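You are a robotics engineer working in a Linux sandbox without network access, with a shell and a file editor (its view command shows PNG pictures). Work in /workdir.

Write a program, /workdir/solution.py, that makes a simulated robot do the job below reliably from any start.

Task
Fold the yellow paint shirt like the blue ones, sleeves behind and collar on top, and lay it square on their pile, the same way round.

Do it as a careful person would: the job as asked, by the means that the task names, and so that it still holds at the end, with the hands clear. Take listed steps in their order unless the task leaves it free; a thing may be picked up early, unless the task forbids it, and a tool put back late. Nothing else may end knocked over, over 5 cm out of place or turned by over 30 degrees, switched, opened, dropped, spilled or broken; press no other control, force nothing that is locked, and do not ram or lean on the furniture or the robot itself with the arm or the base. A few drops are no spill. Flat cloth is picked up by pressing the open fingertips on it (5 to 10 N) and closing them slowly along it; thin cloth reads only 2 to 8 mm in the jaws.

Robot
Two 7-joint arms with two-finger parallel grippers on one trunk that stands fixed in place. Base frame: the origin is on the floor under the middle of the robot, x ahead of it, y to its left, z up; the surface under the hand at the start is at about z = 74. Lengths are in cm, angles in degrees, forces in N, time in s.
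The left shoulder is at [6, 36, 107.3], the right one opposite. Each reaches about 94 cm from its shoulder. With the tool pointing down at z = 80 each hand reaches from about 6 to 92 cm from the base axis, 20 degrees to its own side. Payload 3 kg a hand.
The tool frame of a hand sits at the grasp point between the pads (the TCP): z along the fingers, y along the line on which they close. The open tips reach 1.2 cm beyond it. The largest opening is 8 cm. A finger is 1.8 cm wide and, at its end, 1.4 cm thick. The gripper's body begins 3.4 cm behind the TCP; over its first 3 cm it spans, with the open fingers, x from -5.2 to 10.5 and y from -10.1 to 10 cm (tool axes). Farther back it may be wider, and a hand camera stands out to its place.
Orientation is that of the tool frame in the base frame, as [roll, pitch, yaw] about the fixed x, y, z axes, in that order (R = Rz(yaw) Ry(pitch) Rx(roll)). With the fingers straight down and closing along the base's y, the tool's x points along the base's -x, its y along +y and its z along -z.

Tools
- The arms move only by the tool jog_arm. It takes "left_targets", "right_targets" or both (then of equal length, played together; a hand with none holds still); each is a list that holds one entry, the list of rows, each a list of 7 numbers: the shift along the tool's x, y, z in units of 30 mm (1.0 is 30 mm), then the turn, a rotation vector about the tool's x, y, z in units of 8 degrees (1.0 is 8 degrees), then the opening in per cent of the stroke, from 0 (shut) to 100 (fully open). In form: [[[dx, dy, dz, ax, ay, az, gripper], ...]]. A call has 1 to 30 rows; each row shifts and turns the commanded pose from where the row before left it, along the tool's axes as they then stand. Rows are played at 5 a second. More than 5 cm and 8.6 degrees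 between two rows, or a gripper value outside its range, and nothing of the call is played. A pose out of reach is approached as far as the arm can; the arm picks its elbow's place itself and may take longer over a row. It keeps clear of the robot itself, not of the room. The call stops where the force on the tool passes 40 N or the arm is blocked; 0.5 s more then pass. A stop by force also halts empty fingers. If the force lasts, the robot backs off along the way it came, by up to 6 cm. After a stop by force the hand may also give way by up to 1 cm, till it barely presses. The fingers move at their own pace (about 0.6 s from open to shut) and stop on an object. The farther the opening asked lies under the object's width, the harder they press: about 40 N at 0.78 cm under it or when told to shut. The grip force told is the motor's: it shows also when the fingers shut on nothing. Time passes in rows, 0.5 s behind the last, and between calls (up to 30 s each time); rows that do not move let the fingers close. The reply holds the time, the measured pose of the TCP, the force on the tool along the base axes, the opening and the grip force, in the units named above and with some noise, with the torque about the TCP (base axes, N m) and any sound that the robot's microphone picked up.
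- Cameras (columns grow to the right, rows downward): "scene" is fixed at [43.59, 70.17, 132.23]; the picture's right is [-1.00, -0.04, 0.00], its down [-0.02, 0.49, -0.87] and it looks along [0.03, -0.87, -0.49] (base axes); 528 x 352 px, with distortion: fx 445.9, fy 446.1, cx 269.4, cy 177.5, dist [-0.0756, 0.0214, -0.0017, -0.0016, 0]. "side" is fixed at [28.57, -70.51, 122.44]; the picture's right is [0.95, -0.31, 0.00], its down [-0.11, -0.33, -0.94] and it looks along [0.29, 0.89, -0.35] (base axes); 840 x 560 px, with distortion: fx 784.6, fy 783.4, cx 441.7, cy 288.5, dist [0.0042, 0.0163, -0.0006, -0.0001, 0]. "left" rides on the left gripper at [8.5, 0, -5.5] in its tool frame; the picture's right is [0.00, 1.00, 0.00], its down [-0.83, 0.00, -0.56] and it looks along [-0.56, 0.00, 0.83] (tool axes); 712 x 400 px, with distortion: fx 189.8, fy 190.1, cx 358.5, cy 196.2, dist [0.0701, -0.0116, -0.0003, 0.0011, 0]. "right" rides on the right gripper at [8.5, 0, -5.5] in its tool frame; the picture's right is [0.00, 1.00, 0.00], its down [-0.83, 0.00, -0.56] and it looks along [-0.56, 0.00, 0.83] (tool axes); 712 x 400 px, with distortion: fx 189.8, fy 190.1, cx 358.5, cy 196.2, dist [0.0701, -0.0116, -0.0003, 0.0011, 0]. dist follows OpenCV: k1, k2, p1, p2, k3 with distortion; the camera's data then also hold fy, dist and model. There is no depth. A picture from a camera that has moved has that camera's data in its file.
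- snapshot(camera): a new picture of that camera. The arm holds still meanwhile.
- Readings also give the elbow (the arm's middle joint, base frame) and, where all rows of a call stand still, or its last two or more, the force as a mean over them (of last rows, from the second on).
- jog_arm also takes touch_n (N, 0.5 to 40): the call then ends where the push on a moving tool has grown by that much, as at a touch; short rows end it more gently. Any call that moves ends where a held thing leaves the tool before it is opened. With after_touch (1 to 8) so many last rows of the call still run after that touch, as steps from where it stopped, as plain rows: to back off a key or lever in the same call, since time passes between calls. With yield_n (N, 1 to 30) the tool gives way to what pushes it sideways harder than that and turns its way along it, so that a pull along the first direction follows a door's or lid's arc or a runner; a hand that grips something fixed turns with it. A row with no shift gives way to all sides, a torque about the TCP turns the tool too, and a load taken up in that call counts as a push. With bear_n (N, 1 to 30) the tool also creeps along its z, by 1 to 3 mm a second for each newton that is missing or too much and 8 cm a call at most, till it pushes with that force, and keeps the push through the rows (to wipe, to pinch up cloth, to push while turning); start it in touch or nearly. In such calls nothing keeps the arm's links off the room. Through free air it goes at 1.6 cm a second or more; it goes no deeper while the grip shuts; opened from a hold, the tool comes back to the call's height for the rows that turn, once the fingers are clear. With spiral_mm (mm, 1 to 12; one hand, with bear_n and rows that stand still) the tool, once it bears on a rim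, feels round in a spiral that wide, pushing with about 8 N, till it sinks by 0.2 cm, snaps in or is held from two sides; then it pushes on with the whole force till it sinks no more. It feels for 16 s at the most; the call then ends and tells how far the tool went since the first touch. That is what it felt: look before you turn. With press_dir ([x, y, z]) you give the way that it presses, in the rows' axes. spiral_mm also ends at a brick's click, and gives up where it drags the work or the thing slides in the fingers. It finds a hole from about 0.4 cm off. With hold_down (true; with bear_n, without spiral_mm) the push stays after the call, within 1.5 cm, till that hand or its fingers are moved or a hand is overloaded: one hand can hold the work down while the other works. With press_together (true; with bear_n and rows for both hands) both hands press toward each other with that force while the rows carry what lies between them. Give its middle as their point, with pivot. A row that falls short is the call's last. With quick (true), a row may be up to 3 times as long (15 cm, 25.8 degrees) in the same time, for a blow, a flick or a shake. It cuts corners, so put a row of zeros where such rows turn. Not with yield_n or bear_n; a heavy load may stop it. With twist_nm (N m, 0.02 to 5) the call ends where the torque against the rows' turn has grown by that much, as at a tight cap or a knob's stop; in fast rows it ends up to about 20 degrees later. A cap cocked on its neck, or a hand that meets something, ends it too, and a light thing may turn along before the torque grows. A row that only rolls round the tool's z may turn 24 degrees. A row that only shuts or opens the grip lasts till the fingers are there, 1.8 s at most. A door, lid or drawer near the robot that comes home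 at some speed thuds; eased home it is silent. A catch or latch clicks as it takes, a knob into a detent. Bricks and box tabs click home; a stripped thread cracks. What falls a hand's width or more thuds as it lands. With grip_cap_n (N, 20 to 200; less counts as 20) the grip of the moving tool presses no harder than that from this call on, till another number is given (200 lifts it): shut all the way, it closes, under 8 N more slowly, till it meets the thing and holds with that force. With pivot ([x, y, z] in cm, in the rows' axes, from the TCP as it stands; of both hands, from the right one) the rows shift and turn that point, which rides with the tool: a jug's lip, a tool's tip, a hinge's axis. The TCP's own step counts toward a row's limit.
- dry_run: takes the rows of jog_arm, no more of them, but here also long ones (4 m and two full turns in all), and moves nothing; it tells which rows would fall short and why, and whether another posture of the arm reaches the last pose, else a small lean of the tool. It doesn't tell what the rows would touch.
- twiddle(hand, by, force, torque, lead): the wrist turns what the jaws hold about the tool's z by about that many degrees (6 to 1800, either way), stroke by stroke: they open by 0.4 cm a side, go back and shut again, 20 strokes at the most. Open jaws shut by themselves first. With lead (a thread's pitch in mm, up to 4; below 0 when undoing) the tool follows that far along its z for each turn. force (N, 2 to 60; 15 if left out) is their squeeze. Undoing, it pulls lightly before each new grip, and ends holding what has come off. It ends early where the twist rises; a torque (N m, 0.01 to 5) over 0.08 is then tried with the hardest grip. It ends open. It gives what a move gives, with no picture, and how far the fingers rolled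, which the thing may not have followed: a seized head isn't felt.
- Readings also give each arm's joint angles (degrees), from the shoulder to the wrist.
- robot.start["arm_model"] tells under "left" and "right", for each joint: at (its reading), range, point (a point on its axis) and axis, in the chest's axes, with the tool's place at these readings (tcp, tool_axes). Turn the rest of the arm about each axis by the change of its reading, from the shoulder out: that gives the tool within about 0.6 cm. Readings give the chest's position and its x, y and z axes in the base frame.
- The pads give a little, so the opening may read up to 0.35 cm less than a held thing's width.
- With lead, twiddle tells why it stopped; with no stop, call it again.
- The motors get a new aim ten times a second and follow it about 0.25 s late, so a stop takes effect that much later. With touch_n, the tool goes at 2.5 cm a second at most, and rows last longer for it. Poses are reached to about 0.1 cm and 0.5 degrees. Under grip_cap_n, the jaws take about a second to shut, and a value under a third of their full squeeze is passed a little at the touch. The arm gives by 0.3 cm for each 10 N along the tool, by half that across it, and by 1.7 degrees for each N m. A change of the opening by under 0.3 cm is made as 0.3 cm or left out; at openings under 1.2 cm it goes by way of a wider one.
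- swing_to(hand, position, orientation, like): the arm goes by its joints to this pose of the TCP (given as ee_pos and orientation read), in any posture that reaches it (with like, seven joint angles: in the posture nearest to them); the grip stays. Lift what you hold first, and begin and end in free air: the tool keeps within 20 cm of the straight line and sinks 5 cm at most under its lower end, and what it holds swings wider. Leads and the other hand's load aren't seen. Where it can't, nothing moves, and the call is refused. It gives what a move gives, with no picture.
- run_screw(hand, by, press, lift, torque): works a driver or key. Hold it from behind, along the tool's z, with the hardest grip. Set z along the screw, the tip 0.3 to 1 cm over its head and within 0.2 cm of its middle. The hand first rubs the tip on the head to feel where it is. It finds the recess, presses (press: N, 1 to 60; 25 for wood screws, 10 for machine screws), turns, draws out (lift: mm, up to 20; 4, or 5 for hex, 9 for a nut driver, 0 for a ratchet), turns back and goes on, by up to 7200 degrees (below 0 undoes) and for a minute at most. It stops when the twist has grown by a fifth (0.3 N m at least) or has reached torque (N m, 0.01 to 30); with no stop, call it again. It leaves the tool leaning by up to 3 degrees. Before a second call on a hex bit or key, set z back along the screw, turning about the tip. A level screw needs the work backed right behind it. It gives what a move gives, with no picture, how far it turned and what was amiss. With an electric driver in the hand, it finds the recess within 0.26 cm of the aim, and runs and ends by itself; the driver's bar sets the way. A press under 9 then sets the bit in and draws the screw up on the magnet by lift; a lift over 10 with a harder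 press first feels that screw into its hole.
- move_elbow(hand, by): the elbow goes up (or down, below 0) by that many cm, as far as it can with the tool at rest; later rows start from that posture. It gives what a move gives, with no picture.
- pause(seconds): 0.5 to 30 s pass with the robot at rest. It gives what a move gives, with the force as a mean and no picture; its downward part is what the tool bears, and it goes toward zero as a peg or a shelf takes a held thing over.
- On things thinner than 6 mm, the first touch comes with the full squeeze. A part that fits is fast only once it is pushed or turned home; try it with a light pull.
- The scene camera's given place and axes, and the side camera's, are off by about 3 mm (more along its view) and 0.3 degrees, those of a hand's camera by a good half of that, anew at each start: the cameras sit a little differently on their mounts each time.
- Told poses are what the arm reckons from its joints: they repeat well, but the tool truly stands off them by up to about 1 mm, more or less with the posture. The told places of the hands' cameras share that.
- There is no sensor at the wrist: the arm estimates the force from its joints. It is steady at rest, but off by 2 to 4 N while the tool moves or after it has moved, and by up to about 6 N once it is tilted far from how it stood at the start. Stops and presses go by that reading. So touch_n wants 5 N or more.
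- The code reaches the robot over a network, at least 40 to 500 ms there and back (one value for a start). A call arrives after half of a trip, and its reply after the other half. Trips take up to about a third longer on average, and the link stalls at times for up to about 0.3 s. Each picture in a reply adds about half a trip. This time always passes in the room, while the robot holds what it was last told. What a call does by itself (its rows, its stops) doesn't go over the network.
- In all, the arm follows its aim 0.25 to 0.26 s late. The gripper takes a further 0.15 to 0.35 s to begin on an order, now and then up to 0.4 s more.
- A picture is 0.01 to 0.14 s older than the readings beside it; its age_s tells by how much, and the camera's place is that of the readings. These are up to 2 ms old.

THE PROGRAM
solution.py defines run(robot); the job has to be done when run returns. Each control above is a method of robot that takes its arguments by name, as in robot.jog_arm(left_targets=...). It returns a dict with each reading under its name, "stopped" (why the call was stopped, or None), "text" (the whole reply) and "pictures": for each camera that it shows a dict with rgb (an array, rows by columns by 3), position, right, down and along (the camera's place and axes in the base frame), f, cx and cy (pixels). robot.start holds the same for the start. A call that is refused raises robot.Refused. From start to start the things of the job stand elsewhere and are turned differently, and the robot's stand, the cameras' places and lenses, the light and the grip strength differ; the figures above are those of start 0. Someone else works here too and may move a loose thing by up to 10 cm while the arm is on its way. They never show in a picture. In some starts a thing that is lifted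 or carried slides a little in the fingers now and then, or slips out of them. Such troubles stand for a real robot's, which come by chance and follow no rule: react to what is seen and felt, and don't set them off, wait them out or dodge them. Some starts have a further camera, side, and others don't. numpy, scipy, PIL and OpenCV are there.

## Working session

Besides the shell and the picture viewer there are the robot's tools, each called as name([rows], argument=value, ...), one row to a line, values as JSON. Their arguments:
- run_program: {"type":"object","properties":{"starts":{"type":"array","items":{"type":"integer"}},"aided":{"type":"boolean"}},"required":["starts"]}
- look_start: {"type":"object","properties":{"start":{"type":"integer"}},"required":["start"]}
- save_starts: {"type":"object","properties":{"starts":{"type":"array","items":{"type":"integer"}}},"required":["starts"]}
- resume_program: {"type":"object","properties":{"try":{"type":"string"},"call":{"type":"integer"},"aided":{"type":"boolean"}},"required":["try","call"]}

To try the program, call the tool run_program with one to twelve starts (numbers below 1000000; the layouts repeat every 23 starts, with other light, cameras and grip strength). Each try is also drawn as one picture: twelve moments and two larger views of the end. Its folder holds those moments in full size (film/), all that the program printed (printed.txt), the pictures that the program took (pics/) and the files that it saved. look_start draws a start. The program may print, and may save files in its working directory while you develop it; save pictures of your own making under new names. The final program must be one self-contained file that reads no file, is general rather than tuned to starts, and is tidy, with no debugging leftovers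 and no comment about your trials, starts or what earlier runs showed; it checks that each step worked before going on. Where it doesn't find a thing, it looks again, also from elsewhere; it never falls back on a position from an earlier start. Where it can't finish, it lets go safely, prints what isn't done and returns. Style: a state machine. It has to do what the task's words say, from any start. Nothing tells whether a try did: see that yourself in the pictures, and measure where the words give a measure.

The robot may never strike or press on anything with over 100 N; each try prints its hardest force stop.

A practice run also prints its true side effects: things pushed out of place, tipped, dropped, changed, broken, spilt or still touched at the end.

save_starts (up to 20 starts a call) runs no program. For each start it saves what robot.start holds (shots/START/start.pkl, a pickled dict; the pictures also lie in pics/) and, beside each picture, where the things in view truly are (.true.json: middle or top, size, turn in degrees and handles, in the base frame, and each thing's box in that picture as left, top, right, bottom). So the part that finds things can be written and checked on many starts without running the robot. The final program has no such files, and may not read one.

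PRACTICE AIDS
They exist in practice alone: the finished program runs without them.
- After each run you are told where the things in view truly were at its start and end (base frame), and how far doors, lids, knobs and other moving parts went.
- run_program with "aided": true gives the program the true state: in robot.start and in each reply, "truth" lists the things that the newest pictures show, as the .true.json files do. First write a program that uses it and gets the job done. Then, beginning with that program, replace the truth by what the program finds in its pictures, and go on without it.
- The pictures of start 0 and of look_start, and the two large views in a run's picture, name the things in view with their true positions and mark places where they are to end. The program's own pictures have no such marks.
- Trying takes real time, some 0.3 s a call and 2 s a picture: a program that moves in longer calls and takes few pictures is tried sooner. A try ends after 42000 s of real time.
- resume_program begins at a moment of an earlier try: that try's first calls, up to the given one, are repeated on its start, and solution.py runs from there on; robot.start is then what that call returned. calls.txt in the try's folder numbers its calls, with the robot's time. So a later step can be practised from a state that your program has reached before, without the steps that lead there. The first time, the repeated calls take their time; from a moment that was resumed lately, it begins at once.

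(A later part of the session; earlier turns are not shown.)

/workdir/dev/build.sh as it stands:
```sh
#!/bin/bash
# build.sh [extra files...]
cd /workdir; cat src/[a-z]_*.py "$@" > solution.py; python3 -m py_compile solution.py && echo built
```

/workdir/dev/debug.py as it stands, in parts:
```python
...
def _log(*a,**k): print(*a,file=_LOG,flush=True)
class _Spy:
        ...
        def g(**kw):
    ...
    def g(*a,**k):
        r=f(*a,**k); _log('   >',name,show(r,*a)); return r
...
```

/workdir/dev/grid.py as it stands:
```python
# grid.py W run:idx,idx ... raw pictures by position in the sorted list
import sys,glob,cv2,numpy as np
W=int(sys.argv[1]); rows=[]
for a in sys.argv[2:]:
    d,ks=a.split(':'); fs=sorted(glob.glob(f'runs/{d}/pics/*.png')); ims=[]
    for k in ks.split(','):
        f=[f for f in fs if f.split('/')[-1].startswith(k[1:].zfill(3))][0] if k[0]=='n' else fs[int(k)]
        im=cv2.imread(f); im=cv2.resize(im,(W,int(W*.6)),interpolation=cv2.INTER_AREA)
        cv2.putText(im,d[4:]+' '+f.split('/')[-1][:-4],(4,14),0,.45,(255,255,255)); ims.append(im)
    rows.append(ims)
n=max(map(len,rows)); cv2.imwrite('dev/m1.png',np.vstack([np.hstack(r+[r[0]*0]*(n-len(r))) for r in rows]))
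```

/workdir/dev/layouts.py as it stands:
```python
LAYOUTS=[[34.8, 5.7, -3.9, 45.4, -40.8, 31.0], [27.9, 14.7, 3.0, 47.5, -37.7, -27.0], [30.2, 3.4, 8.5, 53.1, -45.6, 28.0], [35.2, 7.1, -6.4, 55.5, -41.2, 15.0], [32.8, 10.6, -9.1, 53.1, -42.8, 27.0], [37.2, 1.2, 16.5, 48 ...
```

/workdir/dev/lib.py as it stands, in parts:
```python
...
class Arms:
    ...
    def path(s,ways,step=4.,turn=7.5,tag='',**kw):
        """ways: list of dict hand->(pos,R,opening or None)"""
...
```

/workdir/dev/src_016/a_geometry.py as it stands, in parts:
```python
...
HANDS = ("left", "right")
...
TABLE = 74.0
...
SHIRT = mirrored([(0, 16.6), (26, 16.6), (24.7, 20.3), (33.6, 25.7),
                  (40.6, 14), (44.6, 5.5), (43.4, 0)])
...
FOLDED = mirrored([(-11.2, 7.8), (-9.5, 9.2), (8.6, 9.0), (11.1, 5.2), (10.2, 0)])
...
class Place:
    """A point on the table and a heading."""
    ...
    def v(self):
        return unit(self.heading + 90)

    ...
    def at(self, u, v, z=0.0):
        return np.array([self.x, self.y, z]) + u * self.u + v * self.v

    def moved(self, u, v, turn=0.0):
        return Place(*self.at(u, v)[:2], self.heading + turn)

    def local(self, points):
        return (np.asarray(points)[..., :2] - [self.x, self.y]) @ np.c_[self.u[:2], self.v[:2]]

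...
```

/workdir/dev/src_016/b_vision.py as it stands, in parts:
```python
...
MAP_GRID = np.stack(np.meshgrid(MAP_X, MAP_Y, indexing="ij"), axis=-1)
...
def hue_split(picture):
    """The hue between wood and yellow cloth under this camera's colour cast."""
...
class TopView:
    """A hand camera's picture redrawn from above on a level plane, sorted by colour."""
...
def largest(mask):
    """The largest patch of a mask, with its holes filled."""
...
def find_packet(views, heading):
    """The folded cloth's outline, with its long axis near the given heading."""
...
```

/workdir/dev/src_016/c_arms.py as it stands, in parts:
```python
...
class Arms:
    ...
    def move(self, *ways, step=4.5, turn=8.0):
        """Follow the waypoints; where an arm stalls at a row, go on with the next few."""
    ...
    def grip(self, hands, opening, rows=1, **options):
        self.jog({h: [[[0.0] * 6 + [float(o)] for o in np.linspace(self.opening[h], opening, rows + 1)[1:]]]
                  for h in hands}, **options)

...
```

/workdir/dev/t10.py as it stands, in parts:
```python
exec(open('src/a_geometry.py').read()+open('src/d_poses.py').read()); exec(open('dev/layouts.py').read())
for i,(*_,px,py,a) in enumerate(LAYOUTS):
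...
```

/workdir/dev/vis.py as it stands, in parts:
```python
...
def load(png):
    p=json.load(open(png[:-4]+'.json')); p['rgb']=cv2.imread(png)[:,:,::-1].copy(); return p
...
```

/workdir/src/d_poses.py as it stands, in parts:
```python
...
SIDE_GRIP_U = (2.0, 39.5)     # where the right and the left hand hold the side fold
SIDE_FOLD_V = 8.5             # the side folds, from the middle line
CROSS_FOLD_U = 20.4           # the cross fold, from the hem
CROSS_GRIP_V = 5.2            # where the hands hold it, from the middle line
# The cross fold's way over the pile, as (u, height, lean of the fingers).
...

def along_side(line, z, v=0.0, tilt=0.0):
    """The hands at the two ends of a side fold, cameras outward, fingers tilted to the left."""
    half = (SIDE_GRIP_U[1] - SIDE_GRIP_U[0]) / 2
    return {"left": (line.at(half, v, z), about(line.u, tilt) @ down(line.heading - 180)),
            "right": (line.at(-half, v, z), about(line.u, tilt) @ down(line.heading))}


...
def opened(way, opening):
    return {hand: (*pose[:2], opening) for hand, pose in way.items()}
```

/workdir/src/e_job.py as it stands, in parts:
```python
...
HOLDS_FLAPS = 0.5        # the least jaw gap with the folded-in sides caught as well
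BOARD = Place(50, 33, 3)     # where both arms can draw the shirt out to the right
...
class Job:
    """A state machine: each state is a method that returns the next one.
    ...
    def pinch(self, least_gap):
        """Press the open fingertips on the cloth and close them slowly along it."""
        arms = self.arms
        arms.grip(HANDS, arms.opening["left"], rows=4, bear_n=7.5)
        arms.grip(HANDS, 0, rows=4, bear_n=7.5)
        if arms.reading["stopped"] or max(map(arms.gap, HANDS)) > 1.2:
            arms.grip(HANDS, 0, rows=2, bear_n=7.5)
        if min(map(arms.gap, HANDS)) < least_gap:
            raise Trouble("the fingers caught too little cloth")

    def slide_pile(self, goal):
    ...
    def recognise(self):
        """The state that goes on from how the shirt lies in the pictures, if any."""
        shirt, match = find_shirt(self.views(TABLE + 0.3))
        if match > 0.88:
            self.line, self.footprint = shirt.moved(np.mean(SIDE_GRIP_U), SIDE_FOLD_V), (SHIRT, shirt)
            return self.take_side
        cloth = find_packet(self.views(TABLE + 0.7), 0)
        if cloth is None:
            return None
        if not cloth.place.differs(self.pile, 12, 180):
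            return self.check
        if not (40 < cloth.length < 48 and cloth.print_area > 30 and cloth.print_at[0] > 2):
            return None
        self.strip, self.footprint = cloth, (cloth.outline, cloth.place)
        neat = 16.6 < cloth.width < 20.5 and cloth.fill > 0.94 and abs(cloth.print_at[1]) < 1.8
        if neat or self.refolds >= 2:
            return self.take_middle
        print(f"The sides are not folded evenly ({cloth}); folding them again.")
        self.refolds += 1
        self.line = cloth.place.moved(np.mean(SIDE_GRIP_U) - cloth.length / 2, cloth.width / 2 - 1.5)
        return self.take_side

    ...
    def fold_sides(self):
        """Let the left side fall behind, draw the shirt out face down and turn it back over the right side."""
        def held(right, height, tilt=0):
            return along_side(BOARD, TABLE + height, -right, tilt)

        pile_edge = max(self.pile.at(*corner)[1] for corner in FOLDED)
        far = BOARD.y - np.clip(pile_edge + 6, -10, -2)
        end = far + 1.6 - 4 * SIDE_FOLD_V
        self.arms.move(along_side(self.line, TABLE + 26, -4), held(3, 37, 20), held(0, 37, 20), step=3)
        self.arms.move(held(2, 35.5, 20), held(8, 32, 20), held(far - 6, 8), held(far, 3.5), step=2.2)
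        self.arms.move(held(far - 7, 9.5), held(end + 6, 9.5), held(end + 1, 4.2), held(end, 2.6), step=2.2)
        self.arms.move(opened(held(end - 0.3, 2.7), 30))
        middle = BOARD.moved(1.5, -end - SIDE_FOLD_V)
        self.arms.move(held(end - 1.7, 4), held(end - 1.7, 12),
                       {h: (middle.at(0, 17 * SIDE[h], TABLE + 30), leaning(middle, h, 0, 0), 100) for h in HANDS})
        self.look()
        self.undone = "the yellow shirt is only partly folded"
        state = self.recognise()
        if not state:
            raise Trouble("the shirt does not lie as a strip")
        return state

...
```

View /workdir/runs/020_start1164/film.png

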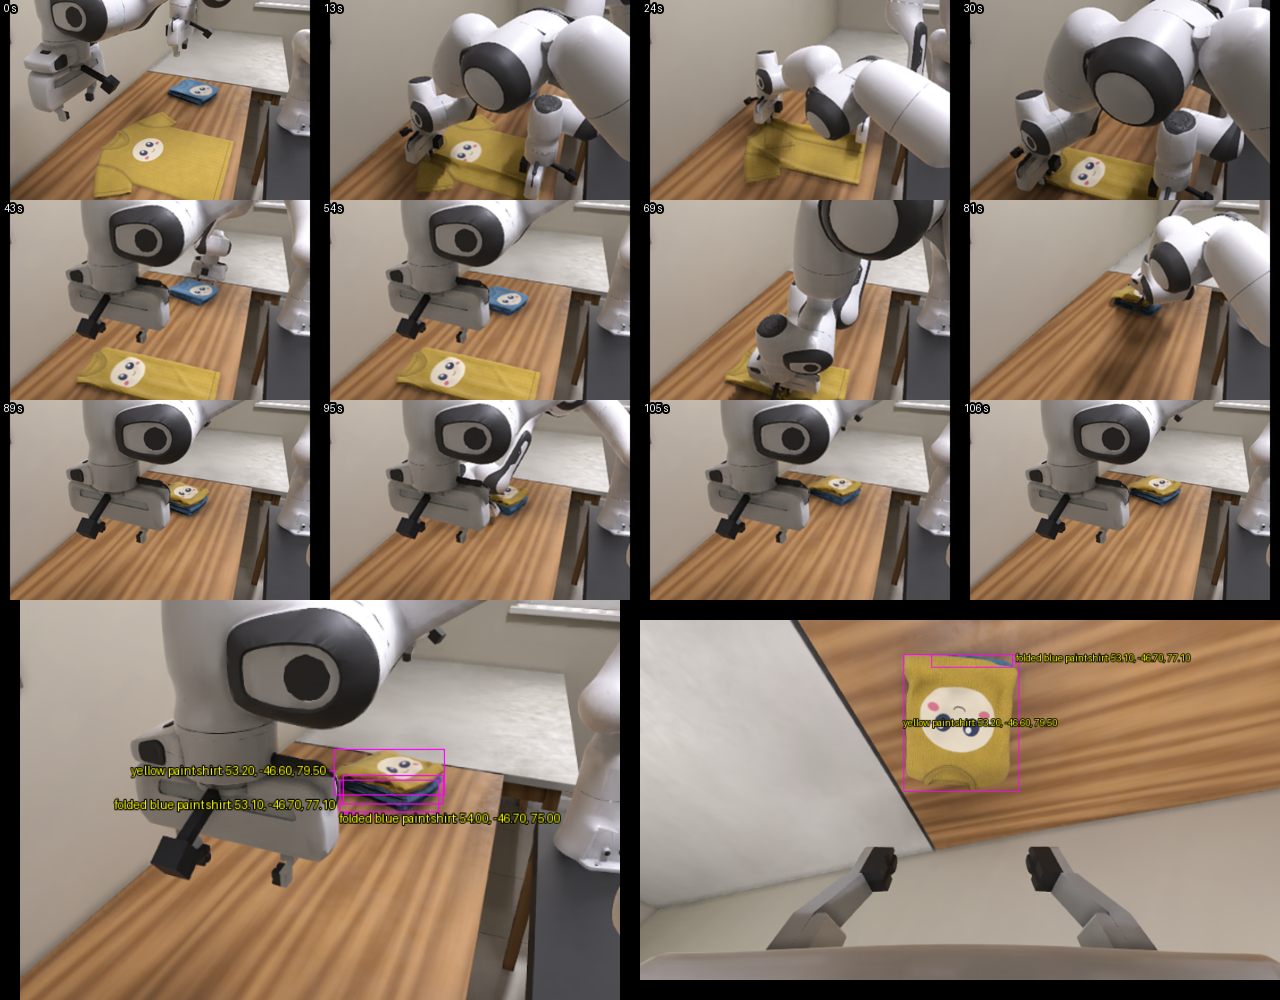

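```bash
cd /workdir && cat > dev/tab.py <<'E'
import sys,glob,re
for d in sorted(sum([glob.glob(f'runs/{r}_start*') for r in sys.argv[1:]],[])):
    try: L=open(d+'/log.txt').read().split('\n')
    except: continue
    b=[l for l in L if 'bear_n' in l]; g=lambda l:re.findall(r' g([\d.]+)',l); z=lambda l:re.findall(r', ([\d.]+)\] Fz([-\d.]+)',l)
    pk=[re.findall(r'[-\d.]+',l) for l in L if 'find_packet' in l and 'by' in l]
    fin=[p for p in pk if float(p[0])<30]; st=[p for p in pk if float(p[0])>30]
    pl=[re.findall(r'[-\d.]+',l) for l in L if 'find_pile (' in l]
    if not fin or len(b)<4: print(d[5:],'-'); continue
    print(d[5:].ljust(16),'L',int(d.split('start')[1])%23,'side',g(b[1]),'mid',g(b[-1]),z(b[-2]),'strip',st[-1][1],st[-1][-1],'end',fin[0][0],fin[0][1],'fill',fin[0][5],'pv',fin[0][-1],'skew %.1f'%(float(fin[0][4])-float(pl[-1][2])))
E
python3 dev/tab.py 016 020; python3 dev/grid.py 640 020_start1164:n44,n45 020_start460014:n44,n45 016_start241:-5,-4
```

```text
016_start230     L 0 side ['0.39', '0.39'] mid ['0.78', '0.78'] [('75.9', '4.1'), ('75.9', '5.8')] strip 18.1 0.3 end 25.1 21.1 fill 0.95 pv -0.3 skew -1.7
016_start232     L 2 side ['0.36', '0.45'] mid ['0.78', '0.75'] [('75.8', '6.2'), ('75.8', '6.4')] strip 18.0 0.6 end 20.7 18.0 fill 0.97 pv 0.9 skew 3.4
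016_start234     L 4 side ['0.37', '0.33'] mid ['7.36', '0.59'] [('104.0', '1.0'), ('75.8', '5.4')] strip 17.5 -0.2 end 22.2 19.0 fill 0.81 pv 1.6 skew 7.3
016_start239     L 9 side ['0.4', '0.33'] mid ['7.11', '0.77'] [('104.0', '-0.2'), ('75.7', '7.1')] strip 17.6 0.9 end 21.5 16.8 fill 0.90 pv 0.7 skew -15.0
016_start240     L 10 side ['0.31', '0.33'] mid ['0.77', '0.68'] [('76.1', '0.8'), ('75.9', '4.3')] strip 17.7 0.3 end 21.0 18.4 fill 0.97 pv 0. skew -3.4
016_start241     L 11 side ['0.39', '0.35'] mid ['0.66', '0.74'] [('76.2', '1.9'), ('76.1', '2.1')] strip 18.0 0.3 end 22.0 20.2 fill 0.95 pv -0.7 skew -2.2
016_start242     L 12 side ['0.36', '0.86'] mid ['7.1', '0.71'] [('104.0', '0.3'), ('76.0', '2.3')] strip 17.1 0.8 end 22.3 16.3 fill 0.94 pv 1. skew 5.3
016_start244     L 14 side ['0.35', '0.39'] mid ['7.22', '0.7'] [('104.0', '0.0'), ('75.8', '4.2')] strip 17.7 0.5 end 21.1 17.2 fill 0.98 pv 0.5 skew -5.2
016_start245     L 15 side ['0.35', '0.39'] mid ['7.2', '0.71'] [('104.1', '-0.4'), ('75.7', '4.7')] strip 17.7 -0.1 end 24.2 17.1 fill 0.85 pv 1.4 skew 3.8
016_start246     L 16 side ['0.35', '0.32'] mid ['7.19', '0.64'] [('104.0', '-1.1'), ('76.1', '3.1')] strip 17.5 0.9 end 21.4 17.2 fill 0.99 pv 0.8 skew 3.7
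016_start250     L 20 side ['0.39', '0.43'] mid ['0.74', '0.82'] [('75.9', '4.5'), ('75.9', '8.3')] strip 17.7 0.5 end 20.8 19.2 fill 0.95 pv 0.4 skew -2.7
016_start252     L 22 side ['0.41', '0.41'] mid ['0.81', '0.89'] [('75.9', '4.2'), ('75.8', '8.7')] strip 18.4 -0. end 21.1 18.5 fill 0.98 pv 0. skew -1.4
020_start1150    L 0 side ['0.34', '0.36'] mid ['0.76', '0.7'] [('76.0', '0.7'), ('76.1', '0.8')] strip 17.3 0.5 end 21.6 18.0 fill 0.97 pv 0.5 skew 6.0
020_start1151    L 1 side ['0.31', '0.35'] mid ['0.78', '0.62'] [('75.8', '5.9'), ('76.0', '1.7')] strip 18.0 0.5 end 22.3 18.4 fill 0.97 pv 0.6 skew -1.6
020_start1153    L 3 side ['0.4', '0.4'] mid ['0.9', '0.7'] [('75.8', '3.7'), ('76.1', '2.7')] strip 17.5 0.2 end 21.7 17.8 fill 0.98 pv 0.2 skew 5.7
020_start1155    L 5 side ['0.42', '0.34'] mid ['0.74', '0.71'] [('75.8', '2.1'), ('75.8', '9.9')] strip 18.4 0.1 end 21.9 18.6 fill 0.99 pv 0.1 skew -1.6
020_start1157    L 7 side ['0.35', '0.35'] mid ['0.78', '0.66'] [('75.9', '2.2'), ('75.8', '7.1')] strip 18.2 -0.2 end 21.6 19.1 fill 0.96 pv 0.1 skew 4.8
020_start1164    L 14 side ['0.35', '0.4'] mid ['0.57', '0.88'] [('76.2', '3.0'), ('75.9', '3.4')] strip 17.7 0.4 end 21.7 20.6 fill 0.93 pv -0.7 skew 0.2
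020_start1165    L 15 side ['0.39', '0.39'] mid ['0.84', '0.7'] [('75.9', '3.2'), ('76.1', '1.5')] strip 18.7 0.3 end 22.2 18.5 fill 0.98 pv -0. skew 7.9
020_start1167    L 17 side ['0.36', '0.33'] mid ['0.72', '0.66'] [('75.8', '6.2'), ('75.9', '4.2')] strip 18.5 0.6 end 22.0 19.0 fill 0.96 pv -0.3 skew 0.2
020_start1169    L 19 side ['0.42', '0.36'] mid ['0.78', '0.89'] [('75.9', '3.4'), ('75.8', '8.4')] strip 17.8 0.7 end 21.8 18.0 fill 0.98 pv 0.7 skew -0.2
020_start1171    L 21 side ['0.34', '0.42'] mid ['0.84', '0.87'] [('76.0', '2.6'), ('76.2', '4.2')] strip 17.8 0.8 end 21.7 18.8 fill 0.96 pv 1.1 skew -0.9
020_start460014  L 14 side ['0.34', '0.46'] mid ['0.77', '0.77'] [('76.0', '2.3'), ('75.8', '7.7')] strip 18.3 0.1 end 21.9 18.1 fill 0.97 pv 0.3 skew 4.5
020_start460015  L 15 side ['0.33', '0.36'] mid ['0.89', '0.73'] [('76.3', '2.9'), ('75.8', '3.7')] strip 17.7 0.5 end 21.6 18.3 fill 0.97 pv 0.4 skew 2.2
```

View /workdir/dev/m1.png

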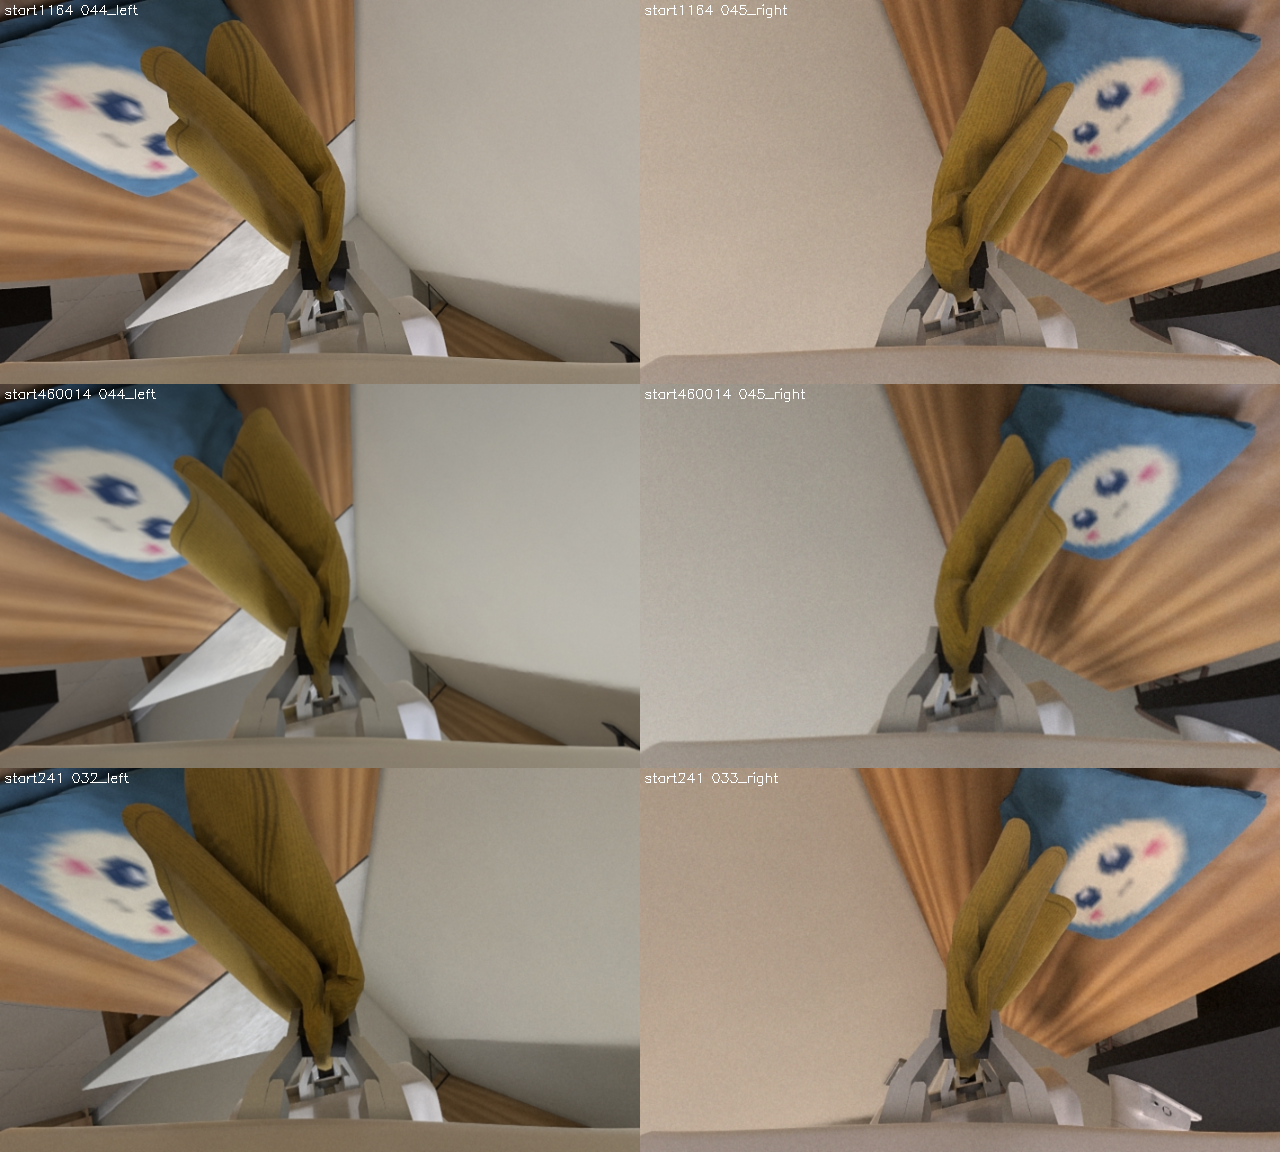

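```bash
cd /workdir && cat > dev/meas.py <<'E'
# meas.py runs... : full extents of the laid shirt in the true pile's frame, from the last top view
import sys,glob,json,re; sys.path.insert(0,'dev'); sys.path.insert(0,'.')
from vis import load
import numpy as np
ns={}; exec(''.join(open(f'src/{n}.py').read() for n in ('a_geometry','b_vision')),ns); globals().update({k:v for k,v in ns.items() if not k.startswith('__')})
exec(open('dev/layouts.py').read()); END=json.load(open('dev/endpiles.json'))
R=[]
for d in sorted(sum([glob.glob(f'runs/{r}') for r in sys.argv[1:]],[])):
    run,s=re.findall(r'\d+',d)[:2]; L=END.get(f'{run}_{s}',LAYOUTS[int(s)%23][3:]); pile=Place(*L)
    p=load(sorted(glob.glob(d+'/pics/*right.png'))[-1]); v=TopView(p,hue_split(p) or 36.5,79.5)
    m=largest(v.yellow); q=pile.local(MAP_GRID[m]); lo,hi=q.min(0)-.1,q.max(0)+.1
    w=lambda a,b:np.ptp(q[(q[:,0]>a)&(q[:,0]<b),1])+.2
    k=find_packet([v],pile.heading); e=np.r_[lo,hi]-[-11.45,-9.45,11.45,9.45]
    R.append([*(hi-lo),w(-9,-5),w(4,10),k.place.heading-pile.heading,np.abs(e).max(),k.fill])
    print(d[5:].ljust(17),'L%-2d size %.1f x %.1f  fold w %.1f shoulder w %.1f skew %4.1f worst edge %.1f fill %.2f'%(int(s)%23,*R[-1]),' edges near/right/far/left',np.round(e,1))
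print('mean',np.round(np.mean(R,0),2),'sd',np.round(np.std(R,0),2))
E
python3 dev/meas.py '020_*' 016_start23[02] 016_start24[01] '016_start25*'
```

```text
016_start230      L0  size 23.0 x 19.2  fold w 17.3 shoulder w 19.2 skew  3.0 worst edge 0.5 fill 0.96  edges near/right/far/left [-0.3  0.1 -0.2  0.5]
016_start232      L2  size 21.5 x 18.8  fold w 17.2 shoulder w 18.6 skew  3.0 worst edge 1.4 fill 0.97  edges near/right/far/left [ 1.4  0.3 -0.1  0.1]
016_start240      L10 size 22.0 x 19.2  fold w 17.6 shoulder w 19.2 skew  0.0 worst edge 0.9 fill 0.97  edges near/right/far/left [ 0.9 -0.4 -0.1 -0.1]
016_start241      L11 size 23.0 x 20.9  fold w 18.1 shoulder w 20.9 skew  0.5 worst edge 2.1 fill 0.95  edges near/right/far/left [-0.3  0.1 -0.2  2.1]
016_start250      L20 size 21.5 x 20.0  fold w 17.3 shoulder w 20.0 skew  0.0 worst edge 1.0 fill 0.95  edges near/right/far/left [ 0.4 -0.5 -1.   0.7]
016_start252      L22 size 21.8 x 19.2  fold w 18.1 shoulder w 19.0 skew -1.5 worst edge 0.7 fill 0.98  edges near/right/far/left [ 0.4 -0.6 -0.7 -0.3]
020_start1150     L0  size 22.3 x 18.7  fold w 17.5 shoulder w 18.6 skew  2.0 worst edge 0.5 fill 0.98  edges near/right/far/left [ 0.5 -0.  -0.1 -0.2]
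020_start1151     L1  size 23.0 x 19.0  fold w 17.6 shoulder w 19.0 skew  0.5 worst edge 0.9 fill 0.96  edges near/right/far/left [ 0.1 -0.9  0.2 -0.7]
020_start1153     L3  size 22.7 x 19.3  fold w 17.7 shoulder w 18.3 skew  6.0 worst edge 0.8 fill 0.98  edges near/right/far/left [0.2 0.4 0.  0.8]
020_start1155     L5  size 22.8 x 19.2  fold w 18.2 shoulder w 19.2 skew  0.0 worst edge 0.4 fill 0.99  edges near/right/far/left [-0.1 -0.4 -0.1 -0.1]
020_start1157     L7  size 22.7 x 19.8  fold w 18.1 shoulder w 19.8 skew  1.5 worst edge 1.0 fill 0.96  edges near/right/far/left [0.4 0.1 0.2 1. ]
020_start1164     L14 size 22.5 x 21.8  fold w 17.7 shoulder w 21.8 skew -1.5 worst edge 1.7 fill 0.93  edges near/right/far/left [ 0.9 -1.7  0.6  1.2]
020_start1165     L15 size 22.8 x 20.0  fold w 18.6 shoulder w 18.9 skew  4.0 worst edge 1.1 fill 0.98  edges near/right/far/left [0.8 0.1 0.7 1.1]
020_start1167     L17 size 22.7 x 19.7  fold w 17.1 shoulder w 19.7 skew  0.5 worst edge 1.1 fill 0.95  edges near/right/far/left [0.6 0.3 0.4 1.1]
020_start1169     L19 size 22.9 x 18.7  fold w 17.3 shoulder w 18.6 skew -2.0 worst edge 0.8 fill 0.98  edges near/right/far/left [ 0.3 -0.5  0.3 -0.8]
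020_start1171     L21 size 22.4 x 19.4  fold w 17.4 shoulder w 19.4 skew -0.5 worst edge 0.6 fill 0.96  edges near/right/far/left [ 0.1 -0.6 -0.4 -0.1]
020_start460014   L14 size 22.7 x 18.6  fold w 17.0 shoulder w 18.6 skew  0.5 worst edge 0.7 fill 0.97  edges near/right/far/left [ 0.7  0.3  0.5 -0. ]
020_start460015   L15 size 22.4 x 19.0  fold w 17.0 shoulder w 19.0 skew  2.0 worst edge 0.6 fill 0.97  edges near/right/far/left [0.6 0.  0.1 0.1]
mean [22.48 19.47 17.6  19.31  1.    0.92  0.97] sd [0.48 0.79 0.46 0.86 2.   0.43 0.01]
```

```bash
cd /workdir && rm -rf dev/src_020 && cp -r src dev/src_020 && python3 - <<'E'
p='src/d_poses.py'; s=open(p).read()
s=s.replace('''SIDE_FOLD_V = 8.5             # the side folds, from the middle line
''','''SIDE_FOLD_V = 8.4             # the side folds, from the middle line
TAPER = 0.55                  # their angle to it, as the shoulders spread a little in the air
''')
s=s.replace('CROSS_GRIP_V = 5.2 ','CROSS_GRIP_V = 6.3 ')
open(p,'w').write(s)
p='src/e_job.py'; s=open(p).read()
s=s.replace('''            self.line, self.footprint = shirt.moved(np.mean(SIDE_GRIP_U), SIDE_FOLD_V), (SHIRT, shirt)
''','''            self.line = shirt.moved(np.mean(SIDE_GRIP_U), SIDE_FOLD_V, -TAPER)
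            self.footprint = SHIRT, shirt
''')
old=s[s.index('        def held(right, height, tilt=0):'):s.index('        middle = BOARD.moved')]
new='''        def held(right, height, tilt=0, turn=0):
            return along_side(BOARD.moved(0, -right, turn), TABLE + height, tilt)

        def turned_back(short, height):
            return held(end + short, height, turn=-4 * TAPER)

        pile_edge = max(self.pile.at(*corner)[1] for corner in FOLDED)
        far = BOARD.y - np.clip(pile_edge + 6, -10, -2)
        end = far + 1.6 - 4 * SIDE_FOLD_V
        self.arms.move(along_side(self.line.moved(0, -4), TABLE + 26), held(3, 37, 20), held(0, 37, 20), step=3)
        self.arms.move(held(2, 35.5, 20), held(8, 32, 20), held(far - 6, 8), held(far, 3.5), step=2.2)
        self.arms.move(held(far - 7, 9.5), turned_back(6, 9.5), turned_back(1, 4.2), turned_back(0, 2.6), step=2.2)
        self.arms.move(opened(turned_back(-0.3, 2.7), 30))
'''
s=s.replace(old,new)
s=s.replace('self.arms.move(held(end - 1.7, 4), held(end - 1.7, 12),','self.arms.move(turned_back(-1.7, 4), turned_back(-1.7, 12),')
s=s.replace('''        """Press the open fingertips on the cloth and close them slowly along it."""
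        arms = self.arms
        arms.grip(HANDS, arms.opening["left"], rows=4, bear_n=7.5)
''','''        """Close the fingertips slowly along the cloth; if they catch too little, spread it again."""
        arms, opening = self.arms, self.arms.opening["left"]
        arms.grip(HANDS, opening, rows=6, bear_n=7.5)
''')
s=s.replace('''        if min(map(arms.gap, HANDS)) < least_gap:
            raise''','''        if min(map(arms.gap, HANDS)) < least_gap:
            arms.grip(HANDS, opening, rows=10, bear_n=7.5)
            raise''')
open(p,'w').write(s)
p='src/d_poses.py'; s=open(p).read()
s=s.replace('def along_side(line, z, v=0.0, tilt=0.0):','def along_side(line, z, tilt=0.0):').replace('line.at(half, v, z)','line.at(half, 0, z)').replace('line.at(-half, v, z)','line.at(-half, 0, z)')
open(p,'w').write(s)
E
cat > dev/var.py <<'E'

def fail_pinch():
    f=Job.pinch; n=[0]
    def pinch(self,least):
        if least==HOLDS_FLAPS and not n[0]: n[0]=1; least=5
        f(self,least)
    Job.pinch=pinch
def force_refold():
    f=find_packet; n=[0]
    def g(views,h):
        r=f(views,h)
        if r and r.length>40 and not n[0]: n[0]=1; r.fill=0.9
        return r
    globals()['find_packet']=g
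def false_pile(dx,dy,a):
    f=Job.carry
    def carry(self):
        if not self.setbacks: self.pile=Place(self.pile.x+dx,self.pile.y+dy,self.pile.heading+a)
        return f(self)
    Job.carry=carry
def false_shirt():
    f=Job.take_side
    def take_side(self):
        if not self.setbacks:
            sh=lambda p:Place(p.x+3,p.y-5,p.heading)
            self.line=sh(self.line); self.footprint=(SHIRT,sh(self.footprint[1]))
        return f(self)
    Job.take_side=take_side
VARIANTS={4:fail_pinch,6:fail_pinch,8:force_refold,9:force_refold,12:lambda:false_pile(7,-6,12),
          13:lambda:false_pile(-6,7,-10),20:false_shirt}
_run2=run
def run(robot):
    b=max([t for t in robot.start['truth'] if 'blue' in t['name']],key=lambda t:t['centre'][2])
    i=int(np.argmin([np.hypot(L[3]-b['centre'][0],L[4]-b['centre'][1])+abs(L[5]-b['yaw']-90) for L in LAYOUTS]))
    _log('layout',i); VARIANTS.get(i,lambda:0)()
    _run2(robot)
E
dev/build.sh dev/debug.py dev/layouts.py dev/var.py; grep -n "along_side(" src/*.py | cut -c1-170; python3 -c "import solution"; rm -f log.txt
```

```text
built
src/d_poses.py:30:def along_side(line, z, tilt=0.0):
src/e_job.py:154:                       along_side(line, TABLE + 12))
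src/e_job.py:156:        self.arms.move(along_side(line, TABLE + 2.1))
src/e_job.py:158:        self.arms.move(along_side(line, TABLE + 6), step=3)
src/e_job.py:164:            return along_side(BOARD.moved(0, -right, turn), TABLE + height, tilt)
src/e_job.py:172:        self.arms.move(along_side(self.line.moved(0, -4), TABLE + 26), held(3, 37, 20), held(0, 37, 20), step=3)
```

run_program(starts=[241,2311,1164,2310,2320,2302,2304,2306,2308,2309,2312,2313], aided=true)

```text
start 241: the program ran to its end; ended at 72 s after 33 calls; force stops 0; side effects: none; picture: runs/021_start241/film.png
truly, at the start (base frame, cm): yellow paint shirt middle [54.7, 6.6, 74.2], its own corners (two of the hem, then the upper outer ends) [[35.6, 27.8, 74.2], [28.5, -4.7, 74.2], [60.5, -20.5, 74.3], [71.3, 28.8, 74.3]], the middle of its top edge [74.5, 2.3, 74.2], 100% lying open; folded blue paint shirt middle [50.0, -44.2, 77.1], turned -100.0 degrees; folded blue paint shirt middle [51.0, -44.4, 75.0], turned -102.0 degrees
truly, at the end (base frame, cm): yellow paint shirt middle [49.8, -44.3, 79.7], its own corners (two of the hem, then the upper outer ends) [[56.7, -43.4, 78.9], [55.2, -46.9, 79.3], [55.4, -45.3, 78.3], [55.4, -49.8, 80.0]], the middle of its top edge [61.6, -45.9, 77.9], 28% lying open; folded blue paint shirt middle [50.0, -44.2, 77.1], turned -100.0 degrees; folded blue paint shirt middle [51.0, -44.4, 75.0], turned -102.0 degrees
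truly, parts that move: door lever turns from 0 (shut) to 40 (open) degrees: -0 at the start, -0 to -0 on the way, -0 at the end
The folded shirt measures 22.0 by 18.6 cm at (50.2, -44.2) at -9.6 degrees; the pile is at (49.9, -44.2) at -9.6 degrees.
Done: the yellow shirt lies folded on the pile.

start 2311: the program ran to its end; ended at 81 s after 33 calls; force stops 0; side effects: none; picture: runs/021_start2311/film.png
truly, at the start (base frame, cm): yellow paint shirt middle [54.7, 6.6, 74.2], its own corners (two of the hem, then the upper outer ends) [[35.6, 27.8, 74.2], [28.5, -4.7, 74.2], [60.5, -20.5, 74.3], [71.3, 28.8, 74.3]], the middle of its top edge [74.5, 2.3, 74.2], 100% lying open; folded blue paint shirt middle [50.0, -44.2, 77.1], turned -100.0 degrees; folded blue paint shirt middle [51.0, -44.4, 75.0], turned -102.0 degrees
truly, at the end (base frame, cm): yellow paint shirt middle [49.1, -44.0, 79.8], its own corners (two of the hem, then the upper outer ends) [[56.6, -43.2, 78.5], [55.8, -47.6, 78.9], [56.3, -44.2, 79.2], [54.1, -49.9, 80.6]], the middle of its top edge [60.2, -46.3, 78.3], 27% lying open; folded blue paint shirt middle [50.0, -44.2, 77.1], turned -100.0 degrees; folded blue paint shirt middle [51.0, -44.4, 75.0], turned -102.0 degrees
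truly, parts that move: door lever turns from 0 (shut) to 40 (open) degrees: -0 at the start, -0 to -0 on the way, -0 at the end
The folded shirt measures 21.5 by 18.6 cm at (49.6, -44.3) at -10.2 degrees; the pile is at (50.0, -44.2) at -10.2 degrees.
Done: the yellow shirt lies folded on the pile.

start 1164: the program ran to its end; ended at 106 s after 49 calls; force stops 0; side effects: none; picture: runs/021_start1164/film.png
truly, at the start (base frame, cm): yellow paint shirt middle [52.3, 2.6, 74.2], its own corners (two of the hem, then the upper outer ends) [[29.4, 19.7, 74.2], [28.9, -13.6, 74.2], [63.4, -22.8, 74.3], [64.2, 27.6, 74.3]], the middle of its top edge [72.6, 2.3, 74.2], 100% lying open; folded blue paint shirt middle [54.1, -46.3, 77.1], turned -107.0 degrees; folded blue paint shirt middle [55.1, -46.2, 75.0], turned -109.0 degrees
truly, at the end (base frame, cm): yellow paint shirt middle [52.9, -46.2, 79.5], its own corners (two of the hem, then the upper outer ends) [[61.6, -44.7, 78.8], [58.2, -51.0, 79.1], [57.8, -48.3, 78.8], [58.0, -53.1, 80.1]], the middle of its top edge [64.8, -49.8, 77.5], 28% lying open; folded blue paint shirt middle [53.2, -46.7, 77.1], turned -109.0 degrees; folded blue paint shirt middle [54.0, -46.8, 75.0], turned -110.0 degrees
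The folded shirt measures 22.1 by 18.2 cm at (57.4, -35.9) at -9.3 degrees; the pile is at (57.1, -35.7) at -12.3 degrees.
The folded shirt measures 22.0 by 18.3 cm at (53.7, -46.4) at -16.1 degrees; the pile is at (53.4, -46.2) at -19.1 degrees.
Done: the yellow shirt lies folded on the pile.

start 2310: the program ran to its end; ended at 72 s after 36 calls; force stops 0; side effects: none; picture: runs/021_start2310/film.png
truly, at the start (base frame, cm): yellow paint shirt middle [51.3, -7.8, 74.2], its own corners (two of the hem, then the upper outer ends) [[28.6, 9.4, 74.2], [27.7, -23.8, 74.2], [62.1, -33.3, 74.3], [63.4, 17.1, 74.3]], the middle of its top edge [71.6, -8.3, 74.2], 100% lying open; folded blue paint shirt middle [43.3, -48.7, 77.1], turned -95.0 degrees; folded blue paint shirt middle [44.3, -48.9, 75.0], turned -98.0 degrees
truly, at the end (base frame, cm): yellow paint shirt middle [42.5, -48.7, 79.6], its own corners (two of the hem, then the upper outer ends) [[49.6, -47.9, 79.5], [49.4, -50.5, 79.3], [47.3, -48.1, 79.2], [48.4, -54.3, 80.6]], the middle of its top edge [53.9, -49.2, 78.3], 28% lying open; folded blue paint shirt middle [43.3, -48.7, 77.1], turned -95.0 degrees; folded blue paint shirt middle [44.3, -48.9, 75.0], turned -98.0 degrees
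The folded shirt measures 21.6 by 18.4 cm at (43.1, -48.8) at -2.9 degrees; the pile is at (43.5, -48.4) at -3.9 degrees.
Done: the yellow shirt lies folded on the pile.

start 2320: the program ran to its end; ended at 92 s after 43 calls; force stops 0; side effects: none; picture: runs/021_start2320/film.png
truly, at the start (base frame, cm): yellow paint shirt middle [53.5, 7.8, 74.2], its own corners (two of the hem, then the upper outer ends) [[33.3, 28.0, 74.2], [28.0, -4.9, 74.2], [60.8, -18.9, 74.3], [68.9, 30.9, 74.3]], the middle of its top edge [73.5, 4.6, 74.2], 100% lying open; folded blue paint shirt middle [42.6, -40.3, 77.1], turned -75.0 degrees; folded blue paint shirt middle [43.6, -39.1, 75.0], turned -78.0 degrees
truly, at the end (base frame, cm): yellow paint shirt middle [42.2, -40.6, 79.6], its own corners (two of the hem, then the upper outer ends) [[48.7, -34.2, 79.1], [49.4, -41.1, 78.6], [45.9, -36.2, 79.2], [50.2, -41.8, 79.6]], the middle of its top edge [53.7, -37.9, 78.3], 29% lying open; folded blue paint shirt middle [42.6, -40.3, 77.1], turned -75.0 degrees; folded blue paint shirt middle [43.6, -39.1, 75.0], turned -78.0 degrees
truly, parts that move: door lever turns from 0 (shut) to 40 (open) degrees: -0 at the start, -0 to -0 on the way, -0 at the end
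Setback in take_side: the shirt no longer lies where it was seen.
The folded shirt measures 22.1 by 19.9 cm at (42.8, -40.5) at 12.0 degrees; the pile is at (42.4, -40.1) at 16.5 degrees.
Done: the yellow shirt lies folded on the pile.

start 2302: the program ran to its end; ended at 76 s after 33 calls; force stops 0; side effects: none; picture: runs/021_start2302/film.png
truly, at the start (base frame, cm): yellow paint shirt middle [53.1, 6.8, 74.2], its own corners (two of the hem, then the upper outer ends) [[27.8, 19.9, 74.2], [32.6, -13.0, 74.2], [68.1, -16.5, 74.3], [60.8, 33.4, 74.3]], the middle of its top edge [73.2, 9.8, 74.2], 100% lying open; folded blue paint shirt middle [53.1, -45.6, 77.1], turned -62.0 degrees; folded blue paint shirt middle [53.8, -45.1, 75.0], turned -64.0 degrees
truly, at the end (base frame, cm): yellow paint shirt middle [52.9, -46.0, 79.5], its own corners (two of the hem, then the upper outer ends) [[58.1, -40.2, 78.7], [59.8, -43.7, 78.7], [57.9, -40.5, 79.9], [60.0, -48.5, 80.6]], the middle of its top edge [62.0, -39.2, 78.3], 28% lying open; folded blue paint shirt middle [53.1, -45.6, 77.1], turned -62.0 degrees; folded blue paint shirt middle [53.8, -45.1, 75.0], turned -64.0 degrees
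The folded shirt measures 21.5 by 19.1 cm at (53.5, -45.8) at 30.0 degrees; the pile is at (53.3, -45.6) at 27.5 degrees.
Done: the yellow shirt lies folded on the pile.

start 2304: the program ran to its end; ended at 96 s after 45 calls; force stops 0; side effects: none; picture: runs/021_start2304/film.png
truly, at the start (base frame, cm): yellow paint shirt middle [55.7, 6.9, 74.2], its own corners (two of the hem, then the upper outer ends) [[35.4, 27.0, 74.2], [30.2, -5.9, 74.2], [63.1, -19.8, 74.3], [71.0, 30.1, 74.3]], the middle of its top edge [75.7, 3.8, 74.2], 100% lying open; folded blue paint shirt middle [53.1, -42.8, 77.1], turned -63.0 degrees; folded blue paint shirt middle [53.7, -42.3, 75.0], turned -66.0 degrees
truly, at the end (base frame, cm): yellow paint shirt middle [52.6, -43.3, 79.6], its own corners (two of the hem, then the upper outer ends) [[59.4, -37.1, 78.7], [60.2, -42.8, 78.8], [56.7, -40.4, 79.0], [58.9, -46.9, 81.2]], the middle of its top edge [60.9, -36.0, 78.3], 27% lying open; folded blue paint shirt middle [53.1, -42.8, 77.1], turned -63.0 degrees; folded blue paint shirt middle [53.7, -42.3, 75.0], turned -66.0 degrees
Setback in take_middle: the fingers caught too little cloth.
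The folded shirt measures 21.2 by 18.9 cm at (52.8, -43.1) at 27.7 degrees; the pile is at (53.0, -42.7) at 26.7 degrees.
Done: the yellow shirt lies folded on the pile.

start 2306: the program ran to its end; ended at 115 s after 48 calls; force stops 0; side effects: none; picture: runs/021_start2306/film.png
truly, at the start (base frame, cm): yellow paint shirt middle [49.6, 0.6, 74.2], its own corners (two of the hem, then the upper outer ends) [[27.0, 18.0, 74.2], [26.0, -15.3, 74.2], [60.3, -25.0, 74.3], [61.9, 25.5, 74.3]], the middle of its top edge [69.9, 0.0, 74.2], 100% lying open; folded blue paint shirt middle [43.7, -43.1, 77.1], turned -94.0 degrees; folded blue paint shirt middle [44.6, -43.2, 75.0], turned -97.0 degrees
truly, at the end (base frame, cm): yellow paint shirt middle [42.7, -42.7, 79.4], its own corners (two of the hem, then the upper outer ends) [[52.1, -37.2, 78.3], [50.5, -45.3, 79.0], [49.7, -40.0, 78.8], [47.8, -48.4, 80.8]], the middle of its top edge [53.8, -42.5, 78.3], 28% lying open; folded blue paint shirt middle [43.6, -43.1, 77.1], turned -94.0 degrees; folded blue paint shirt middle [44.6, -43.2, 75.0], turned -97.0 degrees
truly, parts that move: door lever turns from 0 (shut) to 40 (open) degrees: -0 at the start, -0 to -0 on the way, -0 at the end
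Setback in take_middle: the fingers caught too little cloth.
The folded shirt measures 21.5 by 19.4 cm at (43.2, -42.3) at -4.6 degrees; the pile is at (43.7, -42.8) at -3.1 degrees.
Done: the yellow shirt lies folded on the pile.

start 2308: the program ran to its end; ended at 174 s after 64 calls; force stops 0; side effects: none; picture: runs/021_start2308/film.png
truly, at the start (base frame, cm): yellow paint shirt middle [56.1, 5.5, 74.2], its own corners (two of the hem, then the upper outer ends) [[36.0, 25.8, 74.2], [30.5, -7.0, 74.2], [63.2, -21.3, 74.3], [71.6, 28.5, 74.3]], the middle of its top edge [76.1, 2.1, 74.2], 100% lying open; folded blue paint shirt middle [52.9, -41.6, 77.1], turned -93.0 degrees; folded blue paint shirt middle [53.9, -41.6, 75.0], turned -96.0 degrees
truly, at the end (base frame, cm): yellow paint shirt middle [52.8, -41.1, 79.5], its own corners (two of the hem, then the upper outer ends) [[62.3, -37.7, 78.3], [59.6, -48.0, 79.0], [59.9, -43.7, 78.5], [58.2, -45.8, 80.0]], the middle of its top edge [64.0, -37.2, 78.5], 30% lying open; folded blue paint shirt middle [52.9, -41.6, 77.1], turned -93.0 degrees; folded blue paint shirt middle [53.9, -41.6, 75.0], turned -96.0 degrees
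The sides are not folded evenly (43.1 by 17.7 cm at (52.0, 14.9) at 0.5 degrees); folding them again.
The sides are not folded evenly (42.9 by 18.5 cm at (51.6, 15.2) at 1.0 degrees); folding them again.
The folded shirt measures 21.1 by 21.3 cm at (53.1, -41.3) at 0.2 degrees; the pile is at (53.0, -41.4) at -1.8 degrees.
Done: the yellow shirt lies folded on the pile.

start 2309: the program ran to its end; ended at 102 s after 47 calls; force stops 0; side effects: none; picture: runs/021_start2309/film.png
truly, at the start (base frame, cm): yellow paint shirt middle [56.3, 12.5, 74.2], its own corners (two of the hem, then the upper outer ends) [[40.0, 35.9, 74.2], [28.9, 4.5, 74.2], [58.7, -15.1, 74.3], [75.5, 32.5, 74.3]], the middle of its top edge [75.4, 5.8, 74.2], 100% lying open; folded blue paint shirt middle [47.5, -37.7, 77.1], turned -90.0 degrees; folded blue paint shirt middle [48.5, -37.4, 75.0], turned -92.0 degrees
truly, at the end (base frame, cm): yellow paint shirt middle [46.2, -37.7, 79.6], its own corners (two of the hem, then the upper outer ends) [[54.2, -35.1, 78.7], [52.7, -43.4, 80.0], [51.6, -40.2, 79.0], [53.1, -39.8, 80.9]], the middle of its top edge [57.0, -36.2, 78.3], 28% lying open; folded blue paint shirt middle [47.5, -37.7, 77.1], turned -90.0 degrees; folded blue paint shirt middle [48.5, -37.4, 75.0], turned -92.0 degrees
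The sides are not folded evenly (43.5 by 17.3 cm at (51.9, 14.6) at 3.0 degrees); folding them again.
The folded shirt measures 22.0 by 19.5 cm at (46.6, -37.5) at 1.3 degrees; the pile is at (47.5, -37.8) at 1.8 degrees.
Done: the yellow shirt lies folded on the pile.

start 2312: the program ran to its end; ended at 69 s after 40 calls; force stops 0; side effects: none; picture: runs/021_start2312/film.png
truly, at the start (base frame, cm): yellow paint shirt middle [53.8, 3.6, 74.2], its own corners (two of the hem, then the upper outer ends) [[32.3, 22.4, 74.2], [29.2, -10.8, 74.2], [62.8, -22.6, 74.3], [67.6, 27.7, 74.3]], the middle of its top edge [74.0, 1.7, 74.2], 100% lying open; folded blue paint shirt middle [45.1, -36.7, 77.1], turned -100.0 degrees; folded blue paint shirt middle [46.0, -37.0, 75.0], turned -103.0 degrees
truly, at the end (base frame, cm): yellow paint shirt middle [44.5, -36.3, 79.5], its own corners (two of the hem, then the upper outer ends) [[52.1, -36.2, 79.5], [51.2, -40.3, 79.1], [50.6, -35.7, 78.8], [49.5, -42.1, 80.4]], the middle of its top edge [56.4, -37.0, 78.3], 28% lying open; folded blue paint shirt middle [45.1, -36.7, 77.1], turned -100.0 degrees; folded blue paint shirt middle [46.0, -37.0, 75.0], turned -103.0 degrees
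truly, parts that move: door lever turns from 0 (shut) to 40 (open) degrees: -0 at the start, -0 to -0 on the way, -0 at the end
The folded shirt measures 22.0 by 19.0 cm at (45.1, -36.2) at -8.9 degrees; the pile is at (45.3, -36.4) at -9.4 degrees.
Done: the yellow shirt lies folded on the pile.

start 2313: the program ran to its end; ended at 75 s after 43 calls; force stops 0; side effects: none; picture: runs/021_start2313/film.png
truly, at the start (base frame, cm): yellow paint shirt middle [52.2, 3.5, 74.2], its own corners (two of the hem, then the upper outer ends) [[28.5, 19.4, 74.2], [29.6, -13.8, 74.2], [64.5, -21.3, 74.3], [62.9, 29.1, 74.3]], the middle of its top edge [72.5, 4.2, 74.2], 100% lying open; folded blue paint shirt middle [51.4, -38.4, 77.1], turned -89.0 degrees; folded blue paint shirt middle [52.4, -38.1, 75.0], turned -92.0 degrees
truly, at the end (base frame, cm): yellow paint shirt middle [51.1, -38.8, 79.7], its own corners (two of the hem, then the upper outer ends) [[58.2, -34.4, 78.7], [57.8, -39.8, 79.1], [55.6, -37.1, 78.7], [57.5, -44.0, 80.4]], the middle of its top edge [63.4, -37.8, 77.7], 28% lying open; folded blue paint shirt middle [51.4, -38.4, 77.1], turned -89.0 degrees; folded blue paint shirt middle [52.4, -38.1, 75.0], turned -92.0 degrees
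truly, parts that move: door lever turns from 0 (shut) to 40 (open) degrees: -0 at the start, -0 to -0 on the way, -0 at the end
The folded shirt measures 22.1 by 18.3 cm at (52.0, -38.6) at 4.1 degrees; the pile is at (51.5, -38.4) at 2.6 degrees.
Done: the yellow shirt lies folded on the pile.
```

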